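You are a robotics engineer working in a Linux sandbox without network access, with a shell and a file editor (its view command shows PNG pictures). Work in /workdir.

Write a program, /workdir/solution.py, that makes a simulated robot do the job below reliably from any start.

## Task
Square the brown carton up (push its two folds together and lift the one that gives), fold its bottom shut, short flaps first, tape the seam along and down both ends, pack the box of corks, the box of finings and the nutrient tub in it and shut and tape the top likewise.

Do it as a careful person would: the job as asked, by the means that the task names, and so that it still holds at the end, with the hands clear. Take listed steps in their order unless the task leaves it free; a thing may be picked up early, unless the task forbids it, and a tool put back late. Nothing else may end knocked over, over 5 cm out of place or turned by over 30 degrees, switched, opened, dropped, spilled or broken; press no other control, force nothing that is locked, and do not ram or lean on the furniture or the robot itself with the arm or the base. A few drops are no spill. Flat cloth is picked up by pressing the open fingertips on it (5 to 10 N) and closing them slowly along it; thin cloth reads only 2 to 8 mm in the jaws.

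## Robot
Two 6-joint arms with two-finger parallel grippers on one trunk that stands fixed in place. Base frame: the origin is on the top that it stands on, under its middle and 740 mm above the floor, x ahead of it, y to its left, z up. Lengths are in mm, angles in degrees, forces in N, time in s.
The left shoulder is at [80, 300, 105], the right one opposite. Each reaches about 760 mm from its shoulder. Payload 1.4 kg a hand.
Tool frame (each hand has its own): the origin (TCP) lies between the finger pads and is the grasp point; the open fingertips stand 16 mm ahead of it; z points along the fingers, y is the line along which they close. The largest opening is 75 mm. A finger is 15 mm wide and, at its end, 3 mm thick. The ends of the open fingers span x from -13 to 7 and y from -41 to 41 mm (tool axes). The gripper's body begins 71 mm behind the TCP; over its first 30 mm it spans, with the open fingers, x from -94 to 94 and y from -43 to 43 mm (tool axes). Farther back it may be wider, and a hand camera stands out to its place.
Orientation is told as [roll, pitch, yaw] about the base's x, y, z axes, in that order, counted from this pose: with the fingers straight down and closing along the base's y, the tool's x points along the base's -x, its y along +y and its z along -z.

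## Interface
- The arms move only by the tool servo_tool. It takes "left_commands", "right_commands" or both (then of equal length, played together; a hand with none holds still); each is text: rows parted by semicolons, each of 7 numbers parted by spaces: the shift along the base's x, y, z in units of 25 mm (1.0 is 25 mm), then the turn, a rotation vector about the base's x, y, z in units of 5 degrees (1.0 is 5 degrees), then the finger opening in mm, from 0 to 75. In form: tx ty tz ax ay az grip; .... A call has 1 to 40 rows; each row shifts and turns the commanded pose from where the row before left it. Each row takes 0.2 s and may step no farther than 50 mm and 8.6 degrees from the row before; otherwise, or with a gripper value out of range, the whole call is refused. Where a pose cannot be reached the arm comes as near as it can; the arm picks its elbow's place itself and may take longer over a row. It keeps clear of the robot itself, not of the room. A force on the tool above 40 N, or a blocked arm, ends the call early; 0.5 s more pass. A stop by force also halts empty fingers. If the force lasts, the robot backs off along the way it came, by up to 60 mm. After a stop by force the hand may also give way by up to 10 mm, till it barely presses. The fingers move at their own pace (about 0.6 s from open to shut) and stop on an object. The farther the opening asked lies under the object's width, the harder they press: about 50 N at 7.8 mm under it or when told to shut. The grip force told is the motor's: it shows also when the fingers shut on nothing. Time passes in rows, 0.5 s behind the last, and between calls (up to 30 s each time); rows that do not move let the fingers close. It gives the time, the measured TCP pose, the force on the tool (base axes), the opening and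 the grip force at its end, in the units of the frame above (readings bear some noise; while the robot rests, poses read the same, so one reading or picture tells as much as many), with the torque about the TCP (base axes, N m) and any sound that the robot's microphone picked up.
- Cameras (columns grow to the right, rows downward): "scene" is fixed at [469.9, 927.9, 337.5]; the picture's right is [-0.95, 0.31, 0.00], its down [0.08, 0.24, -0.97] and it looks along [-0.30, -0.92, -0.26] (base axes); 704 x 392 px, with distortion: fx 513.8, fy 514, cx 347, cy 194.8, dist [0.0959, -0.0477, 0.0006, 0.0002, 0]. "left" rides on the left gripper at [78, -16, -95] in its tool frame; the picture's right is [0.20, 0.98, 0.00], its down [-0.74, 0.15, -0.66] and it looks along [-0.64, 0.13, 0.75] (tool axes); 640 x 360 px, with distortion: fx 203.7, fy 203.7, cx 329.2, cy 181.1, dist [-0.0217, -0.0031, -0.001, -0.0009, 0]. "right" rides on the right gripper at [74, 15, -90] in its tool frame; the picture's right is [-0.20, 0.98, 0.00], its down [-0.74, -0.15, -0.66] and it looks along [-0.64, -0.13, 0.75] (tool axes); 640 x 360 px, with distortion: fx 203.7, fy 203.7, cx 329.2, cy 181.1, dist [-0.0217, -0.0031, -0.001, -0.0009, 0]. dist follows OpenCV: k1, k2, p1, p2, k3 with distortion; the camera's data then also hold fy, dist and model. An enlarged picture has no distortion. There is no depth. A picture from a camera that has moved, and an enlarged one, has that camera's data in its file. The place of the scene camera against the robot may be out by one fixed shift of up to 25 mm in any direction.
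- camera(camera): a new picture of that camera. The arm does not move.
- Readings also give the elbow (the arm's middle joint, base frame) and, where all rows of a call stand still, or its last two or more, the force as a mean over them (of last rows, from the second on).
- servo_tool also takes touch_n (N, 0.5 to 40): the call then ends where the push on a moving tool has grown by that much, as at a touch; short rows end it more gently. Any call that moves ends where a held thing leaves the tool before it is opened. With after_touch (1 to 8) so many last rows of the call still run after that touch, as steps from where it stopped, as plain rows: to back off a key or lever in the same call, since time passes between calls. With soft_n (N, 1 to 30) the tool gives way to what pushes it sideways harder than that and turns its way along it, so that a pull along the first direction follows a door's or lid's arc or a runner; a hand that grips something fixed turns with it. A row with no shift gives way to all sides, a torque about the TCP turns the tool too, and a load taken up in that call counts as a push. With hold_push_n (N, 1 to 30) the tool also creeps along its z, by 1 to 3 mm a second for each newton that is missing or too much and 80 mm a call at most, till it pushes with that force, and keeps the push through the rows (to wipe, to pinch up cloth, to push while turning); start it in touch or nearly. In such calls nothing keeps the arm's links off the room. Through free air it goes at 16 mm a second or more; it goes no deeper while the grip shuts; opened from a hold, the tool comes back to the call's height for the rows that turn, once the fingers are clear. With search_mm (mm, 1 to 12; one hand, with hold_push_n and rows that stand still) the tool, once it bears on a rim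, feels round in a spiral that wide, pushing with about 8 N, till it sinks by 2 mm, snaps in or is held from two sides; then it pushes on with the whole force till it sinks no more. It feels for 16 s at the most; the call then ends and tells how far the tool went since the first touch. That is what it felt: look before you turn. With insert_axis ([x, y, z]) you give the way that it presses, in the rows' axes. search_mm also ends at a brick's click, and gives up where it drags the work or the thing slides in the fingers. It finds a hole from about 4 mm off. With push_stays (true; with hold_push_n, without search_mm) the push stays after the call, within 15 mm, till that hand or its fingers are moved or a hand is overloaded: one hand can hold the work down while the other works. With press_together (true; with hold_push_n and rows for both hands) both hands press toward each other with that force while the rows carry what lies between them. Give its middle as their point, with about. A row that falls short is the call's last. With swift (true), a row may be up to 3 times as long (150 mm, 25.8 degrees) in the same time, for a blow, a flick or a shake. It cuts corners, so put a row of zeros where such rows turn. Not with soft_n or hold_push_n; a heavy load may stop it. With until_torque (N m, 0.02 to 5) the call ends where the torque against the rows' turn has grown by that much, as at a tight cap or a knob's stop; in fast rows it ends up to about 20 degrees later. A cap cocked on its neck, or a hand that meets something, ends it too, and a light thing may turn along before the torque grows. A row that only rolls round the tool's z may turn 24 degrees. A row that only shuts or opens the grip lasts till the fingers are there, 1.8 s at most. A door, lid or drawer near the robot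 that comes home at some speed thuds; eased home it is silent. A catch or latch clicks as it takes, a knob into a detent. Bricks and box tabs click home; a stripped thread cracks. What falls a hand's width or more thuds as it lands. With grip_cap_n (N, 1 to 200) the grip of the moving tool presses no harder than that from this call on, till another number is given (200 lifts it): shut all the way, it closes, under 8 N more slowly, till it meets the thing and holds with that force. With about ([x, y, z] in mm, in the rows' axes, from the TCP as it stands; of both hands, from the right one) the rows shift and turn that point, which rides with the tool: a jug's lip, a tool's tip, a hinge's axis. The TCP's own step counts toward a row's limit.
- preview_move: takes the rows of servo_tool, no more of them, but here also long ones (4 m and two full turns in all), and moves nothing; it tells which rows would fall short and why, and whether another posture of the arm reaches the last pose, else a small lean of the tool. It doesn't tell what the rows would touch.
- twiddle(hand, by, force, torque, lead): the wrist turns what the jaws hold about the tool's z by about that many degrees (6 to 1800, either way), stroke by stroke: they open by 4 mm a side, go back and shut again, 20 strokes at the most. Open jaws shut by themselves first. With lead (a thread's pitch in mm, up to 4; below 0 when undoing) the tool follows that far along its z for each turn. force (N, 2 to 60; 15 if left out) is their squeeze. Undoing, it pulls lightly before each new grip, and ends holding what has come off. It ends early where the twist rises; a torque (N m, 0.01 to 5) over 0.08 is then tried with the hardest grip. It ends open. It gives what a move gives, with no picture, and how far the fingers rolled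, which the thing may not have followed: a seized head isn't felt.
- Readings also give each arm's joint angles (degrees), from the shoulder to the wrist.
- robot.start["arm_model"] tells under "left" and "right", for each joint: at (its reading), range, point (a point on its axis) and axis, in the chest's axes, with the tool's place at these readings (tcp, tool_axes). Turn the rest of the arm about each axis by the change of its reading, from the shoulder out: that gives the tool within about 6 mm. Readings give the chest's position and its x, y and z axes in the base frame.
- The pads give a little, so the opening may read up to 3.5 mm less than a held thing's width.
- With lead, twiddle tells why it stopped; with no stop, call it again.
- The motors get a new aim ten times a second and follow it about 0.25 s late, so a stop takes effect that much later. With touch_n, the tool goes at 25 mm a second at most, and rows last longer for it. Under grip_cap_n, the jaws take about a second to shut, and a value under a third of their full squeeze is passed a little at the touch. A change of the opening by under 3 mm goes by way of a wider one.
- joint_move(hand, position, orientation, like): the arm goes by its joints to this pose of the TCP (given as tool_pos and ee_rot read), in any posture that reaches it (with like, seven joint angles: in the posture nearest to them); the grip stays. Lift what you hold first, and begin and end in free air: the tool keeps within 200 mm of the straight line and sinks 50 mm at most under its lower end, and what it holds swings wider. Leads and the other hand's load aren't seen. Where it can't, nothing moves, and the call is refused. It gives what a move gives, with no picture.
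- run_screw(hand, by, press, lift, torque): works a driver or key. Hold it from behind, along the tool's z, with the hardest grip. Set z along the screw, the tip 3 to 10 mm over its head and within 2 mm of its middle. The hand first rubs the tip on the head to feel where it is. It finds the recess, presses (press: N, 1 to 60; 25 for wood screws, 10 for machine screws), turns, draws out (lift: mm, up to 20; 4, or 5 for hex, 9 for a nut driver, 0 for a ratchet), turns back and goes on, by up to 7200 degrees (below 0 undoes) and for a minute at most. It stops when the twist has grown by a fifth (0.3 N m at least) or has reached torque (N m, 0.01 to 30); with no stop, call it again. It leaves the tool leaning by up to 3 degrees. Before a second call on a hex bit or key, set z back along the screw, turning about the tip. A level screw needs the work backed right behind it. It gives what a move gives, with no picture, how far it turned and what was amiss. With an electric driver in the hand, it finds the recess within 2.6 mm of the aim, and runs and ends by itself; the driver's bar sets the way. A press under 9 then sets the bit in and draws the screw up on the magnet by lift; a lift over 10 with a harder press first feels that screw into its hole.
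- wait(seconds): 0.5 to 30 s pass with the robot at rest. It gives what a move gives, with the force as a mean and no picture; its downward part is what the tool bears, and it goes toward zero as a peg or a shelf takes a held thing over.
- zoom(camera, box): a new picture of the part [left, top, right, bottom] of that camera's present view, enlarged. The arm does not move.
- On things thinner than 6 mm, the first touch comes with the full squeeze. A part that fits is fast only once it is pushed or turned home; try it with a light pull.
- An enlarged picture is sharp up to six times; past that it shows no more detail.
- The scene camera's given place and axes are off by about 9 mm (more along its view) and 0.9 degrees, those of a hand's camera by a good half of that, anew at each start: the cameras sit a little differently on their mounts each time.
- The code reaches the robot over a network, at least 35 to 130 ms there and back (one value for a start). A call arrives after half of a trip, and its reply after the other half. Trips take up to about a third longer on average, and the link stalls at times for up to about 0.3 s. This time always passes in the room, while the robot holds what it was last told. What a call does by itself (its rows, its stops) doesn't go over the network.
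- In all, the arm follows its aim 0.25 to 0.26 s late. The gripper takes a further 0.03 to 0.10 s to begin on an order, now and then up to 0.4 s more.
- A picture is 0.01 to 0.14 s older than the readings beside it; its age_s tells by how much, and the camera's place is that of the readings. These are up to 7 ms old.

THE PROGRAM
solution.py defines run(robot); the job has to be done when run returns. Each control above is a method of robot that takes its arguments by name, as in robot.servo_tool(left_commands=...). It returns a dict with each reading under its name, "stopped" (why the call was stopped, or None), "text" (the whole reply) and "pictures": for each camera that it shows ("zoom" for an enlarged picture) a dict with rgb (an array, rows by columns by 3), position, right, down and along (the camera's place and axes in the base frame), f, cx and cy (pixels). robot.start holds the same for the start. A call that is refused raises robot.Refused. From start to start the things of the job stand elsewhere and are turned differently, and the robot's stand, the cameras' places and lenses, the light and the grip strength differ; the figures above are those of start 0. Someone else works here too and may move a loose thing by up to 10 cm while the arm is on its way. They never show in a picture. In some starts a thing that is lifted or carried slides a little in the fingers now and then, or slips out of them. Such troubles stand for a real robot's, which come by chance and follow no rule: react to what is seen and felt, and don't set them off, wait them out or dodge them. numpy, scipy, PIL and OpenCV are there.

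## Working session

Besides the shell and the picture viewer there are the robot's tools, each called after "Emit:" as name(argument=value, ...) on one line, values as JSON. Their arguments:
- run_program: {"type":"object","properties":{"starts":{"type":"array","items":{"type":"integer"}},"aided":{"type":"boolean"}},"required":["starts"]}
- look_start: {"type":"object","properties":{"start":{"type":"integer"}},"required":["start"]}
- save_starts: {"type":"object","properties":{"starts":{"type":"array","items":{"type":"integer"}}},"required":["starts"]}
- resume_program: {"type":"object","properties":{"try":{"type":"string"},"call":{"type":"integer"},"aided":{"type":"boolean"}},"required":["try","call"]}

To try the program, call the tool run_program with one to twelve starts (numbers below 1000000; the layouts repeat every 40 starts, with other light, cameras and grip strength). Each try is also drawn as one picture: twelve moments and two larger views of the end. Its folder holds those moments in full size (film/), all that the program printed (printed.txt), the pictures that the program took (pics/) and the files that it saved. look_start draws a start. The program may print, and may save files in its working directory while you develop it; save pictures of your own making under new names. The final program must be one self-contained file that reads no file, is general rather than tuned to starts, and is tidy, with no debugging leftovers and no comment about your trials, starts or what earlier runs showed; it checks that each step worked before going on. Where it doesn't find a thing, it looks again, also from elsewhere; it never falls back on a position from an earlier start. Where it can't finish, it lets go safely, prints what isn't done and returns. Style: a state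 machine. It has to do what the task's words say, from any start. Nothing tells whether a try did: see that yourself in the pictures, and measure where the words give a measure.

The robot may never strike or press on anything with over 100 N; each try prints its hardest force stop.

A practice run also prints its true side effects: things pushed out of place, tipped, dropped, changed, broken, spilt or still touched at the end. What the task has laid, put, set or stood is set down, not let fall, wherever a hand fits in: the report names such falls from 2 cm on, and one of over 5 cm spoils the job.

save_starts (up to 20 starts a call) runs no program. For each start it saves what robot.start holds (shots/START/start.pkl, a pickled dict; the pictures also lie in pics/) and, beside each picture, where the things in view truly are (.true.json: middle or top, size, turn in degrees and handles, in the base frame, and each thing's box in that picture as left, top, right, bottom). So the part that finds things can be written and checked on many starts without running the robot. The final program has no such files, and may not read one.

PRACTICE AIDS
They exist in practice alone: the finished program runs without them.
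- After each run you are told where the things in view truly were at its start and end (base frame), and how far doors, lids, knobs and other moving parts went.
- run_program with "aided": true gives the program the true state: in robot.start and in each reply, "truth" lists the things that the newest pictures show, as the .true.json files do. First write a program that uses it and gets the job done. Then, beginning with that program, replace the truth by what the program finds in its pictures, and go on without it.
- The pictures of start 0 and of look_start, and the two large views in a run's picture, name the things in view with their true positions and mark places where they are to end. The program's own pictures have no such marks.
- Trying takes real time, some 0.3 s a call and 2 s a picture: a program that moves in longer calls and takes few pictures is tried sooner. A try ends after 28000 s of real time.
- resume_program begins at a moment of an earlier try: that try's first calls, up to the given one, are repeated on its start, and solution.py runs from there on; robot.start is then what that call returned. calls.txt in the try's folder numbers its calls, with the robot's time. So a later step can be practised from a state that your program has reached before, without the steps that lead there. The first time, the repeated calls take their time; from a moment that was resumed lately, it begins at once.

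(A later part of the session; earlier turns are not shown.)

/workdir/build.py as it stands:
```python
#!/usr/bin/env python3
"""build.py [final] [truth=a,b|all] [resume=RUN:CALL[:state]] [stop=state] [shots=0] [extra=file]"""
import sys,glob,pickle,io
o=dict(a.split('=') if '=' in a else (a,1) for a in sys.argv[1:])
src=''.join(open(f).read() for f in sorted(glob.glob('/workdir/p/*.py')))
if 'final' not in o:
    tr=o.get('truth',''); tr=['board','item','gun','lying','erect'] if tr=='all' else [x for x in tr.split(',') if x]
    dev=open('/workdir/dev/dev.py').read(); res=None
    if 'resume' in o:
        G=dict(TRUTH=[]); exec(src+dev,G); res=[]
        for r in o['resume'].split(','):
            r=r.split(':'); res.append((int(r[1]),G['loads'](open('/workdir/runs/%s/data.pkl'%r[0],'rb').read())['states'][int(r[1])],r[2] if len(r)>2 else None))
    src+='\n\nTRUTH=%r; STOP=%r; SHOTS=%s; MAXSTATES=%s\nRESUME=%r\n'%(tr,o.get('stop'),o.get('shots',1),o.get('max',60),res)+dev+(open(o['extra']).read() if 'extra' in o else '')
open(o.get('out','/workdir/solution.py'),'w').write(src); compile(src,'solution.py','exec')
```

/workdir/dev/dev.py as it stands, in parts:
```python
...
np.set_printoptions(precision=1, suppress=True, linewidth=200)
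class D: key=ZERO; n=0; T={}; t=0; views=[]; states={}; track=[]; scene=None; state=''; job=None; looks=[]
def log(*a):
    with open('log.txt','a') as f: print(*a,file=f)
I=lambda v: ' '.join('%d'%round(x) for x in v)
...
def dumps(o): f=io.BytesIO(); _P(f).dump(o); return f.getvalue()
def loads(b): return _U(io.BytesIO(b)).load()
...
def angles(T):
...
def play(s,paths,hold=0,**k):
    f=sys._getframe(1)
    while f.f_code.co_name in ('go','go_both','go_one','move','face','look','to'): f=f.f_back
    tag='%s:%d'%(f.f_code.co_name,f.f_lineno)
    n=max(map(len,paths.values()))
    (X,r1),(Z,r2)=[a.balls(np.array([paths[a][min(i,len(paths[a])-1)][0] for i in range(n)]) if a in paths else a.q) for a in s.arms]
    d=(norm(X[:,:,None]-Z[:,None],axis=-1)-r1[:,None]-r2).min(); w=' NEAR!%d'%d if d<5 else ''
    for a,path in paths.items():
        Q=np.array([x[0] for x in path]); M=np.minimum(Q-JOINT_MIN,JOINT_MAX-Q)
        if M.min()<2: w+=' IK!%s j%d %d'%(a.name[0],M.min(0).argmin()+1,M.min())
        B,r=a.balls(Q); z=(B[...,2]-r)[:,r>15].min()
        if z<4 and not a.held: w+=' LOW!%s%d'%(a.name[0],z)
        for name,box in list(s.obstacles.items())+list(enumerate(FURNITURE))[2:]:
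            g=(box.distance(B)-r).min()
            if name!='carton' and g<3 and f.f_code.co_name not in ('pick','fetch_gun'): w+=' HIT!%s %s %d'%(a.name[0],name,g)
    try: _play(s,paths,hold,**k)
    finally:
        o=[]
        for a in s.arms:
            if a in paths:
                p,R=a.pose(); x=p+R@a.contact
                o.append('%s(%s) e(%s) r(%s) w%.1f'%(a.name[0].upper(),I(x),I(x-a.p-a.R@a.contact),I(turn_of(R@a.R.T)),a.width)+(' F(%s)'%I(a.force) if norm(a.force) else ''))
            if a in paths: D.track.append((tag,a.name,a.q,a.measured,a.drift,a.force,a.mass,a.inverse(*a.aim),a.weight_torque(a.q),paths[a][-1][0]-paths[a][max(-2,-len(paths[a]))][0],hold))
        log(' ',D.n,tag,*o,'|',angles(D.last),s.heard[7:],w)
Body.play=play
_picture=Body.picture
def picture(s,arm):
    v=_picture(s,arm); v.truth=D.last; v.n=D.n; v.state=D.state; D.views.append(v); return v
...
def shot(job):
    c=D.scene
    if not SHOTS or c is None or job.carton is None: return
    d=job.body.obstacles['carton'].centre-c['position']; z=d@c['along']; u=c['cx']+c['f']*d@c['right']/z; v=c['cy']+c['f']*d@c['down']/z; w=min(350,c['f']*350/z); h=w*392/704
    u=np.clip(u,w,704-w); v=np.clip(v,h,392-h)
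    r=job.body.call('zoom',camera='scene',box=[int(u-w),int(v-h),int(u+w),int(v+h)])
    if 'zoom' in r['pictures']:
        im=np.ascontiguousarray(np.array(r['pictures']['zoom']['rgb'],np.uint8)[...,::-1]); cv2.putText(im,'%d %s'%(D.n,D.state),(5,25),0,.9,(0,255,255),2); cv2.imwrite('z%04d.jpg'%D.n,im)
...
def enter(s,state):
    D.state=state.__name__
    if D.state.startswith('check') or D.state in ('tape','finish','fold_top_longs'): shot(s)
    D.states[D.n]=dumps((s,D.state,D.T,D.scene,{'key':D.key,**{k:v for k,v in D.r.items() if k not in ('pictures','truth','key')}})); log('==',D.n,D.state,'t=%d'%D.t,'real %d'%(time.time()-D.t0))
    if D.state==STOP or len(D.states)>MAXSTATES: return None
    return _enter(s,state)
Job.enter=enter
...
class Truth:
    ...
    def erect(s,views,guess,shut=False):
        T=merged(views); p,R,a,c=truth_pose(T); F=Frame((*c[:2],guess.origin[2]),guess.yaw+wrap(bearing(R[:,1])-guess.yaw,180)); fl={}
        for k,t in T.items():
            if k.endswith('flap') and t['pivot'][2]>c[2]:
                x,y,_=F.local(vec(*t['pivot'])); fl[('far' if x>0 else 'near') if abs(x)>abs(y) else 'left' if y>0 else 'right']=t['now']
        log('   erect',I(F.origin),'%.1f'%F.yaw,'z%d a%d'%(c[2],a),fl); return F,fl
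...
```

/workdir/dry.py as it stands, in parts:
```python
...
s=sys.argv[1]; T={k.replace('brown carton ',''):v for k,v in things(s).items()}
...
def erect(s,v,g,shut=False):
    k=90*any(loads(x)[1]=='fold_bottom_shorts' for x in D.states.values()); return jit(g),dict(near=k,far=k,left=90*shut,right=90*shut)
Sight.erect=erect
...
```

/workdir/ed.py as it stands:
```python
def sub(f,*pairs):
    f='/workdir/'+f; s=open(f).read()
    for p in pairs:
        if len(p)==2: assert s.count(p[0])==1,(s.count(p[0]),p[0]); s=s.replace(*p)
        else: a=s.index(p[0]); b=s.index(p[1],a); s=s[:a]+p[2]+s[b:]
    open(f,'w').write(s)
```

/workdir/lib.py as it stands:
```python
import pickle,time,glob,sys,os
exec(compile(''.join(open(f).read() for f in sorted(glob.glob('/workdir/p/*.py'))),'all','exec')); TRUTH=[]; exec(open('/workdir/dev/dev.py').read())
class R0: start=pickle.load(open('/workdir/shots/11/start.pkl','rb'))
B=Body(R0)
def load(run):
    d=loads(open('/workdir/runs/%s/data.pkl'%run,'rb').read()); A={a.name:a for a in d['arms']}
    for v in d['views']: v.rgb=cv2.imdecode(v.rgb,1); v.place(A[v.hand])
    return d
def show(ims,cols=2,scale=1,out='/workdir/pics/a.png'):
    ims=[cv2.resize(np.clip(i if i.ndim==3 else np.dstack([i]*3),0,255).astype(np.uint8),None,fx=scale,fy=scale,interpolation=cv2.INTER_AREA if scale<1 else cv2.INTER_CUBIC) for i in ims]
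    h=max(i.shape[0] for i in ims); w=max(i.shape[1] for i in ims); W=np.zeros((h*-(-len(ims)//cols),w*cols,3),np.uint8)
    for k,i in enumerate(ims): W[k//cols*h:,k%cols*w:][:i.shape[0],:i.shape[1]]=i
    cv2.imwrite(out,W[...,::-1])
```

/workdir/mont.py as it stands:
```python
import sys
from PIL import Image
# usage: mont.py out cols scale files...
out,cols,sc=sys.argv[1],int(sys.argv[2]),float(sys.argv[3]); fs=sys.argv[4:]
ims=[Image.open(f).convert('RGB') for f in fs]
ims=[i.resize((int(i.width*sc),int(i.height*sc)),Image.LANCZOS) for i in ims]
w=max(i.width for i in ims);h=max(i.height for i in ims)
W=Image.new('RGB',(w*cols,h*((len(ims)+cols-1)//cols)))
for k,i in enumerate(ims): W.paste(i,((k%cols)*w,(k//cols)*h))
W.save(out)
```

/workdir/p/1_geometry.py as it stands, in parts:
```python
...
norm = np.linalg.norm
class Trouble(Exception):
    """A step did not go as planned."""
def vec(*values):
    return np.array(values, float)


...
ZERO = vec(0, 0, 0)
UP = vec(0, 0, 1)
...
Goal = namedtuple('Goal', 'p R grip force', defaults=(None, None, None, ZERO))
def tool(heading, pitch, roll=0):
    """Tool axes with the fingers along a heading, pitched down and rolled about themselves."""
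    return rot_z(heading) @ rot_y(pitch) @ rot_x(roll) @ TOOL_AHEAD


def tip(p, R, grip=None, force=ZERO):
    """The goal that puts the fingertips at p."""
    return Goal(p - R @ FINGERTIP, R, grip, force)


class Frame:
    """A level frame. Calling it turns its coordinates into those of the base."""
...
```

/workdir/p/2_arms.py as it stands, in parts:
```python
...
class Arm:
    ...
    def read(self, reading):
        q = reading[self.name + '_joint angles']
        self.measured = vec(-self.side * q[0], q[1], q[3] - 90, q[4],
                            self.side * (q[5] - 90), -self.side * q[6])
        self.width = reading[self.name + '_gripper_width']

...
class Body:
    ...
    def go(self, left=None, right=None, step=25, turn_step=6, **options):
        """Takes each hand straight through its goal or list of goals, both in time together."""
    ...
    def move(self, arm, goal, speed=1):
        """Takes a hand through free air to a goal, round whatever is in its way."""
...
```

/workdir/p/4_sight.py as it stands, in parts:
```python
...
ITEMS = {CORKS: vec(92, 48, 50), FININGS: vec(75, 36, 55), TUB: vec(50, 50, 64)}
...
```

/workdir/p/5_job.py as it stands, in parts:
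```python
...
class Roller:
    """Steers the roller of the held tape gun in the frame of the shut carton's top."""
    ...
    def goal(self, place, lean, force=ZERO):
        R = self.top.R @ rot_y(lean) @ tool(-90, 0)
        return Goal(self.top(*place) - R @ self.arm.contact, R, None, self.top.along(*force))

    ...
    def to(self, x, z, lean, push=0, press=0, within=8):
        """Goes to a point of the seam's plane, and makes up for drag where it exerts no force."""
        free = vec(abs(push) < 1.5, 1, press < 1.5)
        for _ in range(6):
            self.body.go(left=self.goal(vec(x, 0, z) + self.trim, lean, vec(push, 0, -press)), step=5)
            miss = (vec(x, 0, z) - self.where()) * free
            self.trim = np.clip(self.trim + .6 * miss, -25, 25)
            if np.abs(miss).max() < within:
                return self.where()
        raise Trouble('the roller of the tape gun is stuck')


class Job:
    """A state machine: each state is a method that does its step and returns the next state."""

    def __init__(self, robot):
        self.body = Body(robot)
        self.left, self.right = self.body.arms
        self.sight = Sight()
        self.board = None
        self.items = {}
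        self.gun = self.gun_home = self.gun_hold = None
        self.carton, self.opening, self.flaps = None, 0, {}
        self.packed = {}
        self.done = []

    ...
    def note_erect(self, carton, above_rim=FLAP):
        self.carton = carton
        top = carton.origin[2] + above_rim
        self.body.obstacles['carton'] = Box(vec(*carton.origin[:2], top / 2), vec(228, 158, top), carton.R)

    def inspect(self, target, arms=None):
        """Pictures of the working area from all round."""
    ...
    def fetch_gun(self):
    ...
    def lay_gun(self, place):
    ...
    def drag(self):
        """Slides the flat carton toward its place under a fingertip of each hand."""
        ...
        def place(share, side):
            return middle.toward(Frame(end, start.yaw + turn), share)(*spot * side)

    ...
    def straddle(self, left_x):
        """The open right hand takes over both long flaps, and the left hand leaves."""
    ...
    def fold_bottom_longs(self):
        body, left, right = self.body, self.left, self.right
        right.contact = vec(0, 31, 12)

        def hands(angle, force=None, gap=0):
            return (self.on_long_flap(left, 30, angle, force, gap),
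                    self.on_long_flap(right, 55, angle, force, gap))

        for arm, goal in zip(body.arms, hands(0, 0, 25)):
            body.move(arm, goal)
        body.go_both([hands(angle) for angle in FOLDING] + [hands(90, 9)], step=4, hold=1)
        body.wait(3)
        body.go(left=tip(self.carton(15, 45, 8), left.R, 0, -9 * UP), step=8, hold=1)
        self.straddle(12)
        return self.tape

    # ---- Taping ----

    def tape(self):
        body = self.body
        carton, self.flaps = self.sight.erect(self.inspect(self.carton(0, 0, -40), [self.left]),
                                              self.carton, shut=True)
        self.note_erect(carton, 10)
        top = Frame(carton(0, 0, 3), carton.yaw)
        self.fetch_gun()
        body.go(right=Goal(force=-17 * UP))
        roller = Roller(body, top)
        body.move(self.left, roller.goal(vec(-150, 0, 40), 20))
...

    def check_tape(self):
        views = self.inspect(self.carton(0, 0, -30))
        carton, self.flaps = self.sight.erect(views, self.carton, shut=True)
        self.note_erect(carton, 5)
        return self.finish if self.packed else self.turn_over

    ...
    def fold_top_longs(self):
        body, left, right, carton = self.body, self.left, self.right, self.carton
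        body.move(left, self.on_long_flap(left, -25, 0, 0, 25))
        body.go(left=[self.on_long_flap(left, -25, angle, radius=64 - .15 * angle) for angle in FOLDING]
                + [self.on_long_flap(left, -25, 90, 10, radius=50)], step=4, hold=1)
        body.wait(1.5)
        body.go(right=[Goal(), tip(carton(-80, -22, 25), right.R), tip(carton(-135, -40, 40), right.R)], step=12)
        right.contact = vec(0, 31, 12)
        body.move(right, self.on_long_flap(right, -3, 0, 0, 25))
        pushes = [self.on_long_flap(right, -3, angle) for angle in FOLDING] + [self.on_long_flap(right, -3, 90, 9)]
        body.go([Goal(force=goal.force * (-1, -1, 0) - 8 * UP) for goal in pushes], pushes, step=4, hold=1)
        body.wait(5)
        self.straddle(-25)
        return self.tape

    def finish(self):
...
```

```bash
cd /workdir; tail -n 26 runs/055*/log.txt | cut -c1-150
```

```text
  291 tape:1150 L(443 68 201) e(-6 2 0) r(0 2 -1) w21.8 F(0 0 -7) | bb=90 fb=90 ft=1 lb=90 lw=90 C(338 47 138) y12  
  292 tape:1150 L(442 68 201) e(-3 3 0) r(0 1 -1) w21.8 F(0 0 -7) | bb=90 fb=90 ft=1 lb=90 lw=90 C(338 47 138) y12  
  293 tape:1152 L(444 68 201) e(1 2 -3) r(0 -1 -1) w21.8 | bb=90 fb=90 ft=1 lb=90 lw=90 C(338 47 138) y12  
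  294 tape:1153 L(460 71 200) e(2 2 -4) r(0 -1 0) w21.8 | bb=90 fb=90 ft=1 lb=90 lw=90 C(338 47 138) y12  
  295 tape:1154 L(466 73 196) e(1 1 0) r(0 0 0) w21.8 | bb=90 fb=90 lb=90 lw=90 C(338 47 138) y12  
  296 tape:1155 L(465 75 178) e(1 3 -3) r(0 0 0) w21.8 | bb=90 fb=90 lb=90 lw=90 C(338 47 138) y12  
  297 tape:1156 L(461 71 178) e(2 1 -4) r(0 -1 0) w21.9 F(-3 -1 0) | bb=90 fb=90 lb=90 lw=90 C(338 47 138) y12 rip 
  298 tape:1158 L(459 71 179) e(2 0 -4) r(0 0 0) w21.8 F(-5 -1 0) | bb=90 fb=90 lb=90 lw=90 C(338 47 138) y12  
  299 tape:1158 L(458 73 167) e(1 2 -1) r(0 0 0) w21.8 F(-5 -1 0) | bb=90 fb=90 lb=90 lw=90 C(338 47 138) y12 rip 
  300 tape:1158 L(457 73 154) e(0 2 0) r(0 0 0) w21.8 F(-5 -1 0) | bb=90 fb=90 lb=90 lw=90 C(337 47 138) y12 rip 
  301 tape:1158 L(456 72 142) e(-1 2 3) r(0 1 0) w21.8 F(-5 -1 0) | bb=90 fb=90 lb=90 lw=90 C(337 47 138) y12  
  302 tape:1158 L(456 72 128) e(-1 3 4) r(0 1 0) w21.8 F(-5 -1 0) | bb=90 fb=90 lb=90 lw=90 C(337 47 138) y12  
  303 tape:1162 L(456 69 120) e(-1 -1 -3) r(0 1 0) w21.8 F(-5 -1 0) | bb=90 fb=90 lb=90 lw=90 C(337 47 138) y12  
  304 tape:1162 L(457 69 129) e(0 -2 2) r(0 2 2) w21.8 F(-5 -1 0) | bb=90 fb=90 lb=90 lw=90 C(336 47 138) y12  
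  305 tape:1162 L(461 72 135) e(5 0 10) r(0 0 2) w21.8 F(-5 -1 0) | bb=90 fb=90 lb=90 lw=90 C(336 47 138) y12  
  306 tape:1162 L(464 71 132) e(8 -2 13) r(0 -1 2) w21.8 F(-5 -1 0) | bb=90 fb=90 lb=90 lw=90 C(336 47 138) y12  
  307 tape:1162 L(472 72 137) e(16 -2 21) r(-1 -4 1) w21.8 F(-5 -1 0) | bb=90 fb=90 lb=90 lw=90 C(335 47 138) y12  
  308 tape:1162 L(472 72 137) e(16 -4 27) r(-1 -5 1) w21.8 F(-5 -1 0) | bb=90 fb=90 lb=90 lw=90 C(335 47 138) y12  
  309 tape:1162 L(477 76 133) e(22 -2 29) r(-1 -6 2) w21.8 F(-5 -1 0) | bb=90 fb=90 lb=90 lw=90 C(335 47 138) y12  
  310 tape:1164 L(498 84 119) e(38 6 18) r(0 -8 2) w21.8 | bb=90 fb=90 lb=90 lw=90 C(334 47 138) y13  
  311 tape:1164 L(494 78 131) e(55 7 25) r(0 -11 5) w21.8 | bb=90 fb=90 lb=90 lw=90 C(334 46 138) y13  
  312 tape:1164 L(494 77 131) e(57 6 28) r(-1 -12 5) w21.8 | bb=90 fb=90 lb=90 lw=90 C(334 46 138) y12  
  313 tape:1164 L(494 78 131) e(57 6 30) r(-1 -12 5) w21.8 | bb=90 fb=90 lb=90 lw=90 C(334 46 138) y12  
  314 tape:1164 L(494 78 131) e(58 5 30) r(-1 -12 5) w21.8 | bb=90 fb=90 lb=90 lw=90 C(334 46 138) y12  
  315 tape:1164 L(494 77 131) e(58 4 30) r(-1 -12 5) w21.8 | bb=90 fb=90 lb=90 lw=90 C(334 46 138) y12  
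TROUBLE! the roller of the tape gun is stuck
```

```bash
cd /workdir && ls runs/055*/; python3 mont.py pics/a.png 1 1.5 runs/055*/z031*.jpg
```

```text
calls.txt
data.pkl
film
film.png
log.txt
pics
printed.txt
solution.py
z0245.jpg
z0316.jpg
```

View /workdir/pics/a.png

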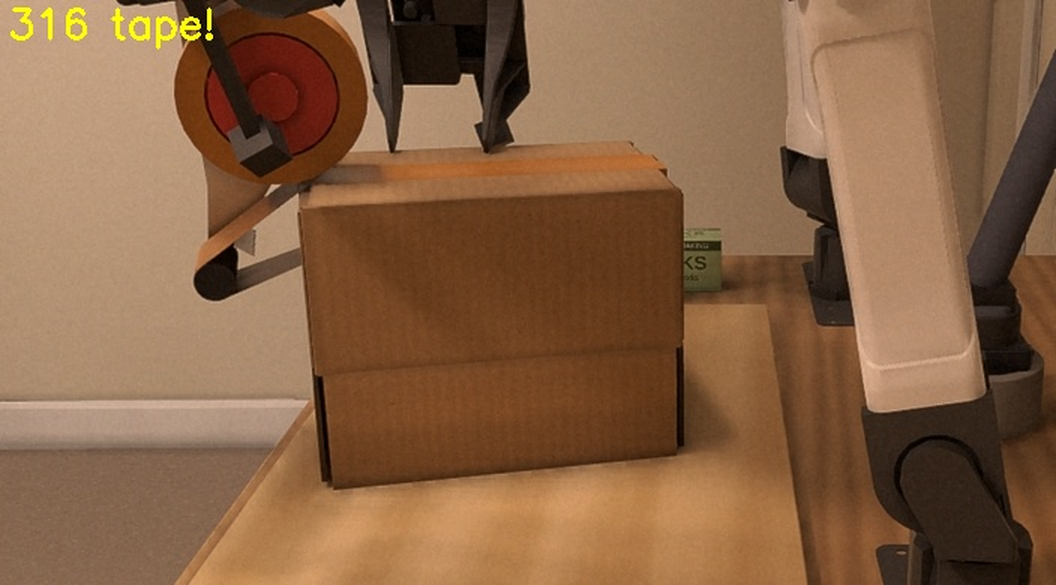

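```bash
cd /workdir && tail -n 25 runs/055*/calls.txt | cut -c1-200 | head -12; grep -n "def main" -A30 runs/038*/solution.py | cut -c1-250; tail -n 25 runs/038*/log.txt | cut -c1-220
```

```text
292 522.6 s servo_tool
293 524.0 s servo_tool
294 525.8 s servo_tool
295 526.9 s servo_tool
296 528.1 s servo_tool
297 529.0 s servo_tool
298 529.8 s servo_tool
299 530.9 s servo_tool
300 532.3 s servo_tool
301 533.4 s servo_tool
302 534.6 s servo_tool
303 536.6 s servo_tool
356:def main(b):
357-    C,psi=A(334,52,192),10.3; g=lambda *v: roller(C,psi,*v); Q=Rz(psi); W=lambda *v: C+Q@A(*v)
358-    def do(*v):
359-        b.go(left=g(*v),step=4,hold=0); p,R=b.pose('left'); log(v,((p+R@RO-C)@Rz(psi)).round(),b.r['left_wrist_force'],'RIP'*('heard' in b.r['text']),b.angles()[:30])
360-    for v in ((106,5,-45,0,-7),(115,4,-48,0,-3),(124,0,-50,0,-1),(129,-14,-50,0,0),(125,-15,-50,-3,0),(123,-15,-50,-6,0),(123,-30,-50,-6,0),(123,-45,-50,-6,0),(123,-60,-50,-6,0)): do(*v)
361-    b.look(W(110,0,-20),300)
362-    for v in ((123,-60,-40,-6,0),(123,-60,-30,-6,0),(125,-60,-20,-6,0)): do(*v)
363-    b.look(W(110,0,-20),300)
364-    for v in ((125,-60,-20,0,0),(150,-70,-20,0,0),(180,-70,-20,0,0)): do(*v)
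365-    b.look(W(110,0,-20),300)
(106, 5, -45, 0, -7) [105.   1.   3.] [-6.0, -0.5, 0.5] RIP bb=90 C(324 129 138) y-170 t90
(115, 4, -48, 0, -3) [115.   0.   4.] [-6.8, -0.2, -3.9]  bb=90 C(324 129 138) y-170 t90
(124, 0, -50, 0, -1) [131.   1.  -2.] [-2.1, 0.6, -3.8]  bb=90 C(324 129 138) y-170 t90
(129, -14, -50, 0, 0) [133.   1. -15.] [0.2, 0.3, -3.1]  bb=90 C(324 129 138) y-170 t90
(125, -15, -50, -3, 0) [127.   1. -17.] [9.9, 0.1, -2.6]  bb=90 C(324 129 138) y-170 t90
(123, -15, -50, -6, 0) [124.   1. -16.] [14.3, 0.2, -2.6] RIP bb=90 C(324 129 138) y-170 t90
(123, -30, -50, -6, 0) [123.   1. -28.] [13.1, 0.1, -1.0] RIP bb=90 C(323 129 138) y-170 t90
(123, -45, -50, -6, 0) [122.   1. -41.] [12.6, -0.4, -1.1]  bb=90 C(323 129 138) y-170 t90
(123, -60, -50, -6, 0) [121.   1. -56.] [12.7, 0.1, -2.9] RIP bb=90 C(322 129 138) y-170 t90
== call 180  t=470 bb=90 C(322 129 138) y-170 t90 fb=90 I(336 53 183) y-170 lb=90 lw=87
   >> heard: snap
(123, -60, -40, -6, 0) [117.   2. -58.] [12.4, 1.1, -2.6] RIP bb=90 C(315 126 138) y-168 t90
(123, -60, -30, -6, 0) [121.   2. -56.] [10.3, 2.2, -2.5]  bb=90 C(315 126 138) y-168 t90
(125, -60, -20, -6, 0) [125.  -0. -50.] [10.5, 1.4, 0.2]  bb=90 C(314 126 138) y-168 t90
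== call 184  t=478 bb=90 C(314 126 138) y-168 t90 fb=90 I(330 51 183) y-168 lb=90 lw=87
(125, -60, -20, 0, 0) [134.  -2. -51.] [2.7, 0.2, -2.7]  bb=90 C(314 126 138) y-168 t90
(150, -70, -20, 0, 0) [156.  -0. -70.] [-5.3, -0.2, -7.3]  bb=90 C(314 126 138) y-168 t90
(180, -70, -20, 0, 0) [185.  -0. -71.] [-6.3, 0.0, -6.7]  bb=90 C(314 126 138) y-168 t90
== call 188  t=483 bb=90 C(314 126 138) y-168 t90 fb=90 I(330 50 183) y-168 lb=90 lw=87
```

```bash
cd /workdir && python3 - <<'E'
from ed import sub
sub('p/5_job.py',("    def tape(self):\n","    def check_tape(self):",'''    def take_gun(self):
        carton, self.flaps = self.sight.erect(self.inspect(self.carton(0, 0, -40), [self.left]),
                                              self.carton, shut=True)
        self.note_erect(carton, 10)
        self.fetch_gun()
        self.roller = Roller(self.body, Frame(carton(0, 0, 3), carton.yaw))
        return self.tape_near_end

    def tape_near_end(self):
        body, roller = self.body, self.roller
        body.go(right=Goal(force=-19 * UP))
        body.move(self.left, roller.goal(vec(-150, 0, 40), 20))
        body.go(left=roller.goal(vec(-142, 0, -55), 20), step=12)
        roller.to(-140, -68, 20, within=4)
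        body.picture(self.left)
        roller.to(-128, -68, 20)
        roller.to(-123, -68, 20, push=3)
        for z in (-68, -55, -42, -29, -16):
            roller.to(-122, z, 20, push=6)
        roller.find_wall(-123, roller.to(-122, -12, 20, push=2))
        roller.to(-123, -2, 20, push=1.5)
        roller.to(-122, 11, 20, within=4)
        roller.to(-113, 15, 20, within=5)
        roller.to(-104, 15, 20, within=4)
        return self.tape_seam

    def tape_seam(self):
        """Once the roller bears on the seam, the right hand moves over to the carton's edge."""
        body, roller, top = self.body, self.roller, self.roller.top
        roller.to(-103, 9, 20, press=3)
        roller.to(-100, 9, 20, press=7)
        roller.to(-88, 9, 20, press=8)
        roller.to(-76, 9, 20, press=8)
        roller.ease(-72, 9, 16, press=4)
        lifted, beside = tool(top.yaw + 62, 28), tool(top.yaw + 80, 28)
        body.go(right=[tip(top(64, 0, 3), lifted), tip(top(70, -10, 25), lifted)], step=8, hold=2)
        body.go(right=[tip(top(50, -55, 25), beside, 60), tip(top(30, -58, 2), beside),
                       tip(top(30, -58, 0), beside, 60, -14 * UP)], step=10, hold=2)
        for x in range(-58, 100, 25):
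            roller.to(x, 9, 20 + .2 * max(x, 0), press=8, within=12)
        roller.to(100, 9, 46, press=7, within=6)
        roller.ease(106, 12, 52)
        return self.tape_far_end

    def tape_far_end(self):
        body, roller = self.body, self.roller
        body.go(right=Goal(force=-20 * UP))
        roller.to(122, 11, 56, within=6)
        roller.to(131, 1, 56, within=5)
        roller.to(129, -12, 56, within=4)
        roller.find_wall(123, roller.to(123, -12, 56, push=-3))
        for z in (-13, -27, -41, -54, -64):
            roller.to(122, z, 56, push=-7.5)
        last = 56
        for lean in (48, 42, 36):
            if 'snap' not in body.heard:
                roller.to(122, -62, lean, push=-7, within=14)
                last = lean
        roller.ease(126, -62, last)
        body.go(left=[roller.goal(vec(153, 0, -50), last), roller.goal(vec(156, 20, 38), 22)], step=12)
        return self.return_gun

    def return_gun(self):
        top, R = self.roller.top, self.right.R
        self.body.go(right=[Goal(), tip(top(30, -58, 25), R), tip(top(10, -150, 40), R)], step=12)
        self.lay_gun(self.gun_home if self.packed and self.gun_home else self.gun)
        return self.check_tape

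'''),
("""        raise Trouble('the roller of the tape gun is stuck')
""",'''        raise Trouble('the roller of the tape gun is stuck')

    def ease(self, x, z, lean, press=0):
        """Takes the force off, and with it what has been added to make up for drag."""
        self.trim = self.trim * (0, 1, 0)
        self.body.go(left=self.goal(vec(x, 0, z) + self.trim, lean, -press * UP), step=5)

    def find_wall(self, expected, touch):
        """Shifts the frame after a carton that has been felt off its place."""
        self.top = Frame(self.top(touch[0] - expected, 0, 0), self.top.yaw)
'''),
("""        self.straddle(12)
        return self.tape
""","""        self.straddle(12)
        return self.take_gun
"""),
("""        self.straddle(-25)
        return self.tape
""","""        self.straddle(-25)
        return self.take_gun
"""),("self.gun = self.gun_home = self.gun_hold = None","self.gun = self.gun_home = self.roller = None"))
sub('dev/dev.py',("""(' F(%s)'%I(a.force) if norm(a.force) else ''))""","""(' F(%s) f(%s)'%(I(a.force),I(D.r[a.name+'_wrist_force'])) if norm(a.force) else ''))"""),
("""        log(' ',D.n,tag,*o,'|',angles(D.last),s.heard[7:],w)
""","""        log(' ',D.n,tag,*o,'|',angles(D.last),s.heard[7:],w); keep()
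def keep(): D.states[D.n]=dumps((D.job,D.state,{k:v for k,v in D.T.items() if k in ITEMS or k in ('red tape gun','packing board')},D.scene,{'key':D.key,**{k:v for k,v in D.r.items() if k not in ('pictures','truth','key','text','arm_model')}}))
"""),
("    if D.state.startswith('check') or","    return _enter","""    if D.state.startswith('check') or D.state in ('take_gun','return_gun','finish','fold_top_longs'): shot(s)
    keep(); D.entered.append(D.state); log('==',D.n,D.state,'t=%d'%D.t,'real %d'%(time.time()-D.t0))
    if D.state==STOP or len(D.entered)>MAXSTATES: return None
"""),("class D: key=ZERO;","class D: entered=[]; key=ZERO;"),("'look','to')","'look','to','ease')"))
sub('dry.py',("any(loads(x)[1]=='fold_bottom_shorts' for x in D.states.values())","('fold_bottom_shorts' in D.entered)"))
E
./build.py truth=all && python3 dry.py 1 && ./build.py truth=all resume=052_start1:244:take_gun,052_start3:236:take_gun,052_start34:264:take_gun
```

```text
1 calls 501 finish tape_seam:1167    NEAR!1; tape_seam:1167    NEAR!1; tape_seam:1167    NEAR!0; tape_seam:1167    NEAR!0
```

Emit:
resume_program(try="052_start1", call=244, aided=true)

```text
start 1: the program ran to its end; ended at 952 s after 266 calls; force stops 0; side effects: parcel corks broken; picture: runs/056_start1/film.png
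truly, at the start (base frame, mm): brown carton middle [297.0, 96.0, 14.0], turned 96.0 degrees; box of corks middle [273.0, -126.0, 37.0], turned 155.0 degrees; brown carton inside top [341.0, 101.0, 91.0], turned 96.0 degrees; box of finings middle [447.0, -68.0, 40.0], turned 170.0 degrees; nutrient tub middle [385.0, -186.0, 44.0], turned -158.0 degrees; brown carton back bottom flap middle [370.0, 254.0, 23.0], turned to 0.0 degrees (shut 90.0, open 0.0); brown carton right bottom flap middle [362.0, 289.0, 16.0], turned to -0.0 degrees (shut 90.0, open 0.0); brown carton right wall middle [278.0, 280.0, 16.0], turned to 2.0 degrees (shut 90.0, open 0.0); brown carton back wall middle [281.0, 245.0, 23.0], turned to 178.0 degrees (shut 90.0, open 0.0); packing board middle [303.0, 201.0, 6.0], turned 90.0 degrees; brown carton front bottom flap middle [385.0, 105.0, 14.0], turned to 0.0 degrees (shut 90.0, open 0.0); brown carton right top flap middle [193.0, 271.0, 16.0], turned to -0.0 degrees (shut 90.0, open 0.0); brown carton back top flap middle [193.0, 236.0, 23.0], turned to 0.0 degrees (shut 90.0, open 0.0); brown carton left bottom flap middle [385.0, 70.0, 20.0], turned to 0.0 degrees (shut 90.0, open 0.0); red tape gun middle [300.0, 514.0, 41.0], turned -175.0 degrees; brown carton left wall middle [301.0, 61.0, 20.0], turned to 2.0 degrees (shut 90.0, open 0.0)
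truly, at the end (base frame, mm): brown carton middle [305.0, 124.0, 64.0], turned 11.0 degrees; packing board middle [303.0, 201.0, 6.0], turned 90.0 degrees; red tape gun middle [278.0, 522.0, 41.0], turned -177.0 degrees; brown carton front top flap middle [312.0, 87.0, 115.0], turned to 90.2 degrees (shut 90.0, open 0.0); brown carton right top flap middle [395.0, 63.0, 111.0], turned to 90.1 degrees (shut 90.0, open 0.0); brown carton left top flap middle [250.0, 36.0, 111.0], turned to 90.0 degrees (shut 90.0, open 0.0); brown carton back wall middle [340.0, -25.0, 64.0], turned to 92.1 degrees (shut 90.0, open 0.0); brown carton front bottom flap middle [312.0, 87.0, 14.0], turned to 90.0 degrees (shut 90.0, open 0.0); brown carton right wall middle [432.0, 72.0, 64.0], turned to 87.9 degrees (shut 90.0, open 0.0); brown carton back top flap middle [333.0, 12.0, 115.0], turned to 90.3 degrees (shut 90.0, open 0.0); brown carton left wall middle [213.0, 27.0, 64.0], turned to 87.9 degrees (shut 90.0, open 0.0)
truly, parts that move: brown carton back bottom flap turns from 90 (shut) to 0 (open) degrees: 0 at the start, 0 to 90.3 on the way, 90 at the end; brown carton right bottom flap turns from 90 (shut) to 0 (open) degrees: -0 at the start, -0 to 90 on the way, 89.7 at the end; brown carton right wall turns from 90 (shut) to 0 (open) degrees: 2 at the start, 2 to 88.1 on the way, 87.9 at the end; brown carton back wall turns from 90 (shut) to 0 (open) degrees: 178 at the start, 91.9 to 178 on the way, 92.1 at the end; brown carton front bottom flap turns from 90 (shut) to 0 (open) degrees: 0 at the start, 0 to 90.3 on the way, 90 at the end; brown carton right top flap turns from 90 (shut) to 0 (open) degrees: -0 at the start, -0 to 151.2 on the way, 90.1 at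 the end; brown carton back top flap turns from 90 (shut) to 0 (open) degrees: 0 at the start, -0.3 to 90.3 on the way, 90.3 at the end; brown carton left bottom flap turns from 90 (shut) to 0 (open) degrees: 0 at the start, 0 to 90 on the way, 89.7 at the end
```

```bash
cd /workdir; grep -E "^==|tape_near_end:|tape_far_end:|erect|>>|!" runs/056*/log.txt | sed -E 's/ w[0-9.]+//; s/[a-z]{2}=[0-9-]+ //g' | cut -c1-130; python3 mont.py pics/a.png 3 0.7 runs/056*/z*.jpg
```

```text
== 245 take_gun t=0 real 0
   erect 329 47 189 10.9 z138 a87 {'far': 90.0, 'right': 88.5, 'left': 90.3, 'near': 90.0}
== 257 tape_near_end t=467 real 27
  258 tape_near_end:1138 R(385 54 193) e(-4 -1 -6) r(0 0 1) F(0 0 -19) f(-1 -1 12) | C(328 47 138) y11  
  259 tape_near_end:1139 L(178 22 227) e(-3 3 -5) r(1 0 0) | C(328 47 138) y11  
  260 tape_near_end:1140 L(190 22 135) e(1 1 -2) r(0 0 0) | C(328 48 138) y11  
  261 tape_near_end:1141 L(192 21 123) e(1 0 -1) r(0 0 0) | C(328 48 138) y11  
  263 tape_near_end:1143 L(200 21 125) e(-2 -2 0) r(0 0 -1) | C(328 48 138) y11  
  264 tape_near_end:1144 L(205 22 128) e(-4 -2 3) r(0 0 -2) F(3 1 0) f(-6 0 -6) | C(328 48 139) y10  
  265 tape_near_end:1146 L(221 22 131) e(12 -4 9) r(-1 -3 -1) F(6 1 0) f(-5 -2 -4) | C(340 48 139) y13  
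  266 tape_near_end:1146 L(223 24 137) e(14 -4 6) r(-1 -3 -1) F(6 1 0) f(-6 -1 -7) | C(340 48 139) y13  
  267 tape_near_end:1146 L(223 28 146) e(14 -1 2) r(0 -3 0) F(6 1 0) f(-5 0 -8) | C(341 48 138) y13 rip 
  268 tape_near_end:1146 L(223 29 160) e(14 1 1) r(0 -2 1) F(6 1 0) f(-5 1 -8) | C(341 48 138) y13 rip 
  269 tape_near_end:1146 L(225 26 176) e(15 -1 1) r(0 -2 2) F(6 1 0) f(-5 2 -6) | C(341 48 138) y13 rip 
  270 tape_near_end:1147 L(222 25 182) e(13 -2 4) r(0 -2 2) F(2 0 0) f(-2 0 -7) | C(341 48 138) y13  
  271 tape_near_end:1148 L(222 31 186) e(-1 0 -1) r(0 0 0) F(1 0 0) f(-3 -1 -7) | C(341 48 138) y13  
  272 tape_near_end:1149 L(227 28 205) e(3 -1 3) r(0 0 0) | C(341 48 138) y13  
  273 tape_near_end:1149 L(224 29 199) e(2 1 -2) r(0 1 0) | C(341 48 138) y13  
  274 tape_near_end:1149 L(224 27 206) e(3 1 2) r(0 0 0) | C(341 48 138) y13  
  275 tape_near_end:1150 L(229 28 207) e(0 0 2) r(0 0 0) | C(341 48 138) y13  
  276 tape_near_end:1151 L(240 29 207) e(1 -1 1) r(0 0 0) | C(341 48 138) y13  
== 276 tape_seam t=493 real 63
  281 tape_seam:1160 L(264 36 202) e(-20 0 2) r(0 3 -2) F(0 0 -8) f(-2 0 4) | C(341 48 138) y13 rip  NEAR!-8
  282 tape_seam:1161 L(273 34 202) e(1 2 1) r(0 0 -1) F(0 0 -4) f(1 0 4) | C(341 48 138) y13   NEAR!-5
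  287 tape_seam:1167 L(327 48 201) e(-21 1 0) r(0 4 -2) F(0 0 -8) f(-3 0 3) | C(342 48 138) y13 rip  NEAR!0
  288 tape_seam:1167 L(358 53 200) e(-19 1 -1) r(0 4 -2) F(0 0 -8) f(-4 0 2) | C(342 48 138) y13 rip  NEAR!0
== 293 tape_far_end t=524 real 102
  294 tape_far_end:1174 R(379 -5 189) e(-4 -1 -4) r(0 2 -1) F(0 0 -20) f(2 0 22) | C(342 48 138) y13  
  295 tape_far_end:1175 L(467 71 198) e(4 2 -5) r(0 -1 -1) | C(342 48 138) y13  
  296 tape_far_end:1176 L(472 74 195) e(3 1 -2) r(0 0 0) | C(342 48 138) y13  
  297 tape_far_end:1177 L(471 74 179) e(4 1 -4) r(0 0 -1) | C(342 48 138) y13  
  298 tape_far_end:1178 L(465 73 179) e(4 1 -4) r(0 -1 0) F(-3 -1 0) f(11 0 -1) | C(342 48 138) y13  
  299 tape_far_end:1180 L(462 73 181) e(1 1 -2) r(0 0 -1) F(-7 -1 0) f(13 0 -4) | C(342 48 138) y13 rip 
  300 tape_far_end:1180 L(461 74 167) e(0 1 -1) r(0 0 -1) F(-7 -1 0) f(14 1 -3) | C(341 48 138) y13 rip 
  301 tape_far_end:1180 L(460 72 153) e(-1 1 1) r(0 1 -1) F(-7 -1 0) f(14 2 -4) | C(341 48 138) y13 rip 
  302 tape_far_end:1180 L(460 73 140) e(-1 1 2) r(0 1 -1) F(-7 -1 0) f(13 0 -3) | C(340 48 138) y13  
  303 tape_far_end:1180 L(459 72 130) e(-2 1 3) r(0 1 -1) F(-7 -1 0) f(8 2 -1) | C(340 48 138) y13  
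  304 tape_far_end:1184 L(459 70 125) e(-2 -1 -3) r(0 1 -1) F(-7 -1 0) f(12 2 -4) | C(340 48 138) y13  
  305 tape_far_end:1184 L(458 70 126) e(-3 -2 -5) r(0 2 0) F(-7 -1 0) f(13 1 -4) | C(340 48 138) y13 snap 
  306 tape_far_end:1186 L(467 75 128) e(-1 0 -2) r(0 0 0) | C(340 48 138) y13  
  307 tape_far_end:1187 L(501 101 231) e(7 1 1) r(0 -2 0) | C(340 48 138) y13  
== 308 return_gun t=544 real 127
== 315 check_tape t=558 real 140
   erect 340 48 189 13.8 z138 a88 {'left': 90.2, 'near': 90.0, 'right': 90.3, 'far': 90.0}
== 325 turn_over t=576 real 152
== 334 check_upright t=607 real 174
   erect 314 47 115 10.4 z64 a88 {'left': 0.8, 'near': 0.0, 'right': -0.3, 'far': 0.0}
== 344 pack t=626 real 189
== 359 pack t=659 real 213
== 371 pack t=683 real 234
== 384 check_upright t=706 real 255
   erect 314 47 115 10.4 z64 a88 {'left': 0.8, 'right': -0.3, 'near': 0.0, 'far': 0.0}
== 394 fold_top t=722 real 271
== 412 fold_top_longs t=758 real 303
== 422 take_gun t=802 real 347
   erect 315 48 115 10.4 z64 a88 {'far': 90.2, 'right': 88.5, 'left': 90.3, 'near': 90.0}
== 437 tape_near_end t=825 real 375
  438 tape_near_end:1138 R(374 55 119) e(-3 0 -5) r(0 0 2) F(0 0 -19) f(1 0 12) | C(315 48 64) y10  
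  439 tape_near_end:1139 L(173 21 154) e(5 1 -4) r(1 1 1) | C(315 48 64) y10  
  440 tape_near_end:1140 L(176 22 61) e(1 0 -2) r(0 0 0) | C(315 48 64) y10  
  441 tape_near_end:1141 L(180 21 49) e(3 -1 -1) r(0 0 0) | C(315 48 64) y10  
  443 tape_near_end:1143 L(190 23 55) e(3 -3 5) r(0 0 -1) | C(315 48 64) y10  
  444 tape_near_end:1144 L(192 23 54) e(0 -4 7) r(-1 -1 -2) F(3 1 0) f(-5 -1 -1) | C(315 48 64) y10  
  445 tape_near_end:1146 L(195 23 53) e(2 -6 8) r(-1 -2 -2) F(6 1 0) f(-8 -1 0) | C(315 48 64) y10  
  446 tape_near_end:1146 L(205 26 62) e(13 -4 6) r(-1 -2 -1) F(6 1 0) f(-4 -2 -8) | C(324 49 64) y11  
  447 tape_near_end:1146 L(205 29 73) e(13 -2 4) r(-1 -2 0) F(6 1 0) f(-4 -2 -7) | C(324 49 64) y11 rip, snap, rip 
  448 tape_near_end:1146 L(205 29 84) e(13 -2 0) r(0 -1 1) F(6 1 0) f(-5 0 -7) | C(324 50 64) y11 rip 
  449 tape_near_end:1146 L(206 28 103) e(14 -2 3) r(0 -1 2) F(6 1 0) f(-5 0 -8) | C(324 50 64) y11 rip 
  450 tape_near_end:1147 L(204 27 105) e(11 -3 3) r(0 -1 1) F(2 0 0) f(-3 1 -7) | C(325 50 64) y11  
  451 tape_near_end:1148 L(203 30 113) e(2 -2 0) r(0 0 0) F(1 0 0) f(-4 0 -7) | C(325 50 64) y11  
  452 tape_near_end:1149 L(206 28 131) e(3 -2 3) r(0 0 0) | C(325 50 64) y11  
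  453 tape_near_end:1150 L(214 31 131) e(4 0 0) r(0 0 0) | C(325 50 64) y11  
  454 tape_near_end:1151 L(223 32 134) e(4 0 2) r(0 0 0) | C(325 50 64) y11  
== 454 tape_seam t=848 real 421
  459 tape_seam:1159 L(233 34 127) e(-24 1 2) r(0 5 -2) F(0 0 -8) f(-2 0 4) | C(325 50 64) y11   NEAR!4
  460 tape_seam:1160 L(247 34 127) e(-24 -1 2) r(0 5 -2) F(0 0 -8) f(-3 -1 3) | C(325 50 64) y11 rip  NEAR!-9
  461 tape_seam:1161 L(259 32 127) e(5 -1 0) r(0 0 0) F(0 0 -4) f(2 0 2) | C(325 50 64) y11 rip  NEAR!-6
  466 tape_seam:1167 L(307 46 126) e(-19 -2 -1) r(0 4 -2) F(0 0 -8) f(-4 1 4) | C(325 50 64) y11 rip  NEAR!0
  467 tape_seam:1167 L(339 53 125) e(-17 -1 -1) r(0 4 -2) F(0 0 -8) f(-4 0 2) | C(325 50 64) y11 rip  NEAR!1
== 474 tape_far_end t=884 real 481
  475 tape_far_end:1174 R(359 -7 113) e(-6 -3 -7) r(-1 2 -1) F(0 0 -20) f(0 0 20) | C(325 50 64) y11  
  476 tape_far_end:1175 L(451 72 125) e(6 0 -4) r(0 -1 0) | C(325 50 64) y11  
  477 tape_far_end:1175 L(444 72 126) e(3 0 -5) r(0 1 -1) | C(325 50 64) y11  
  478 tape_far_end:1176 L(453 72 121) e(3 0 -2) r(0 0 0) | C(325 50 64) y11  
  479 tape_far_end:1177 L(452 73 106) e(4 0 -2) r(0 0 -1) | C(325 50 64) y11  
  480 tape_far_end:1178 L(446 71 104) e(4 -1 -4) r(0 -1 -1) F(-3 -1 0) f(10 0 -4) | C(325 50 64) y11  
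  481 tape_far_end:1180 L(444 71 106) e(2 -1 -2) r(0 0 -1) F(-7 -1 0) f(11 0 -5) | C(325 50 64) y11 rip 
  482 tape_far_end:1180 L(442 72 93) e(0 -1 0) r(0 1 -1) F(-7 -1 0) f(6 1 -3) | C(324 50 64) y11 rip 
  483 tape_far_end:1180 L(442 72 80) e(0 0 2) r(0 1 -1) F(-7 -1 0) f(7 2 -2) | C(324 50 64) y11  
  484 tape_far_end:1180 L(441 71 65) e(0 -1 1) r(0 1 -1) F(-7 -1 0) f(6 1 -2) | C(324 50 64) y11 rip, snap, rip 
  485 tape_far_end:1180 L(441 71 55) e(-1 -1 3) r(0 1 -1) F(-7 -1 0) f(6 2 -2) | C(324 49 64) y11  
  486 tape_far_end:1184 L(440 71 48) e(-1 -1 -5) r(0 1 0) F(-7 -1 0) f(12 1 -4) | C(323 50 64) y11 rip 
  487 tape_far_end:1184 L(440 70 50) e(-2 -1 -8) r(1 2 1) F(-7 -1 0) f(9 2 -5) | C(323 49 64) y11 snap 
  488 tape_far_end:1186 L(452 74 52) e(3 0 -4) r(1 0 0) | C(323 49 64) y11  
  489 tape_far_end:1187 L(484 98 154) e(9 0 -2) r(0 -2 0) | C(323 49 64) y11  
== 490 return_gun t=904 real 525
== 497 check_tape t=920 real 547
   erect 323 49 115 11.4 z64 a87 {'left': 90.2, 'near': 90.0, 'right': 90.3, 'far': 90.1}
== 508 finish t=939 real 564
```

View /workdir/pics/a.png

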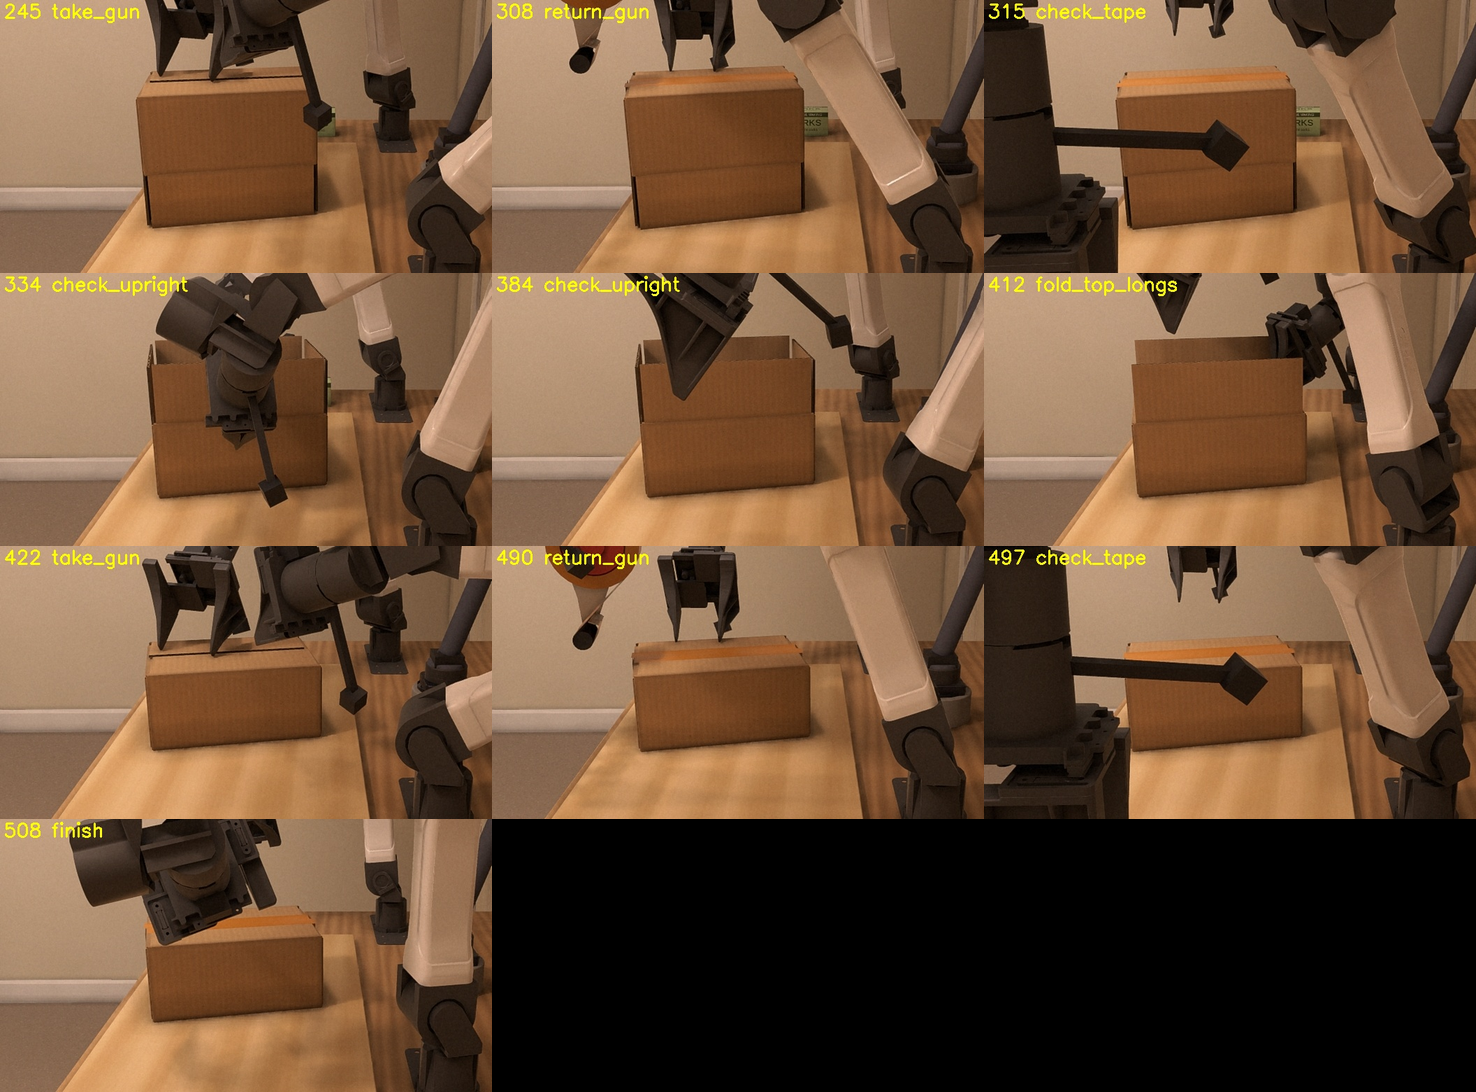

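```bash
cd /workdir
python3 - <<'E'
exec(open('lib.py').read())
d=load('056_start1'); V=d['views']
print([(i,v.n,v.state,v.hand[0]) for i,v in enumerate(V)])
S=[v for v in V if v.state=='check_tape']+[v for v in V if v.state=='check_upright'][:4]
show([v.rgb for v in S],3,.8)
E
```

```text
[(0, 248, 'take_gun', 'l'), (1, 251, 'take_gun', 'l'), (2, 254, 'take_gun', 'l'), (3, 262, 'tape_near_end', 'l'), (4, 319, 'check_tape', 'l'), (5, 320, 'check_tape', 'r'), (6, 324, 'check_tape', 'l'), (7, 325, 'check_tape', 'r'), (8, 338, 'check_upright', 'l'), (9, 339, 'check_upright', 'r'), (10, 343, 'check_upright', 'l'), (11, 344, 'check_upright', 'r'), (12, 348, 'pack', 'r'), (13, 351, 'pack', 'r'), (14, 359, 'pack', 'r'), (15, 363, 'pack', 'r'), (16, 371, 'pack', 'r'), (17, 375, 'pack', 'r'), (18, 383, 'pack', 'r'), (19, 388, 'check_upright', 'l'), (20, 389, 'check_upright', 'r'), (21, 393, 'check_upright', 'l'), (22, 394, 'check_upright', 'r'), (23, 411, 'fold_top', 'l'), (24, 425, 'take_gun', 'l'), (25, 428, 'take_gun', 'l'), (26, 431, 'take_gun', 'l'), (27, 434, 'take_gun', 'l'), (28, 442, 'tape_near_end', 'l'), (29, 501, 'check_tape', 'l'), (30, 502, 'check_tape', 'r'), (31, 506, 'check_tape', 'l'), (32, 507, 'check_tape', 'r')]
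```

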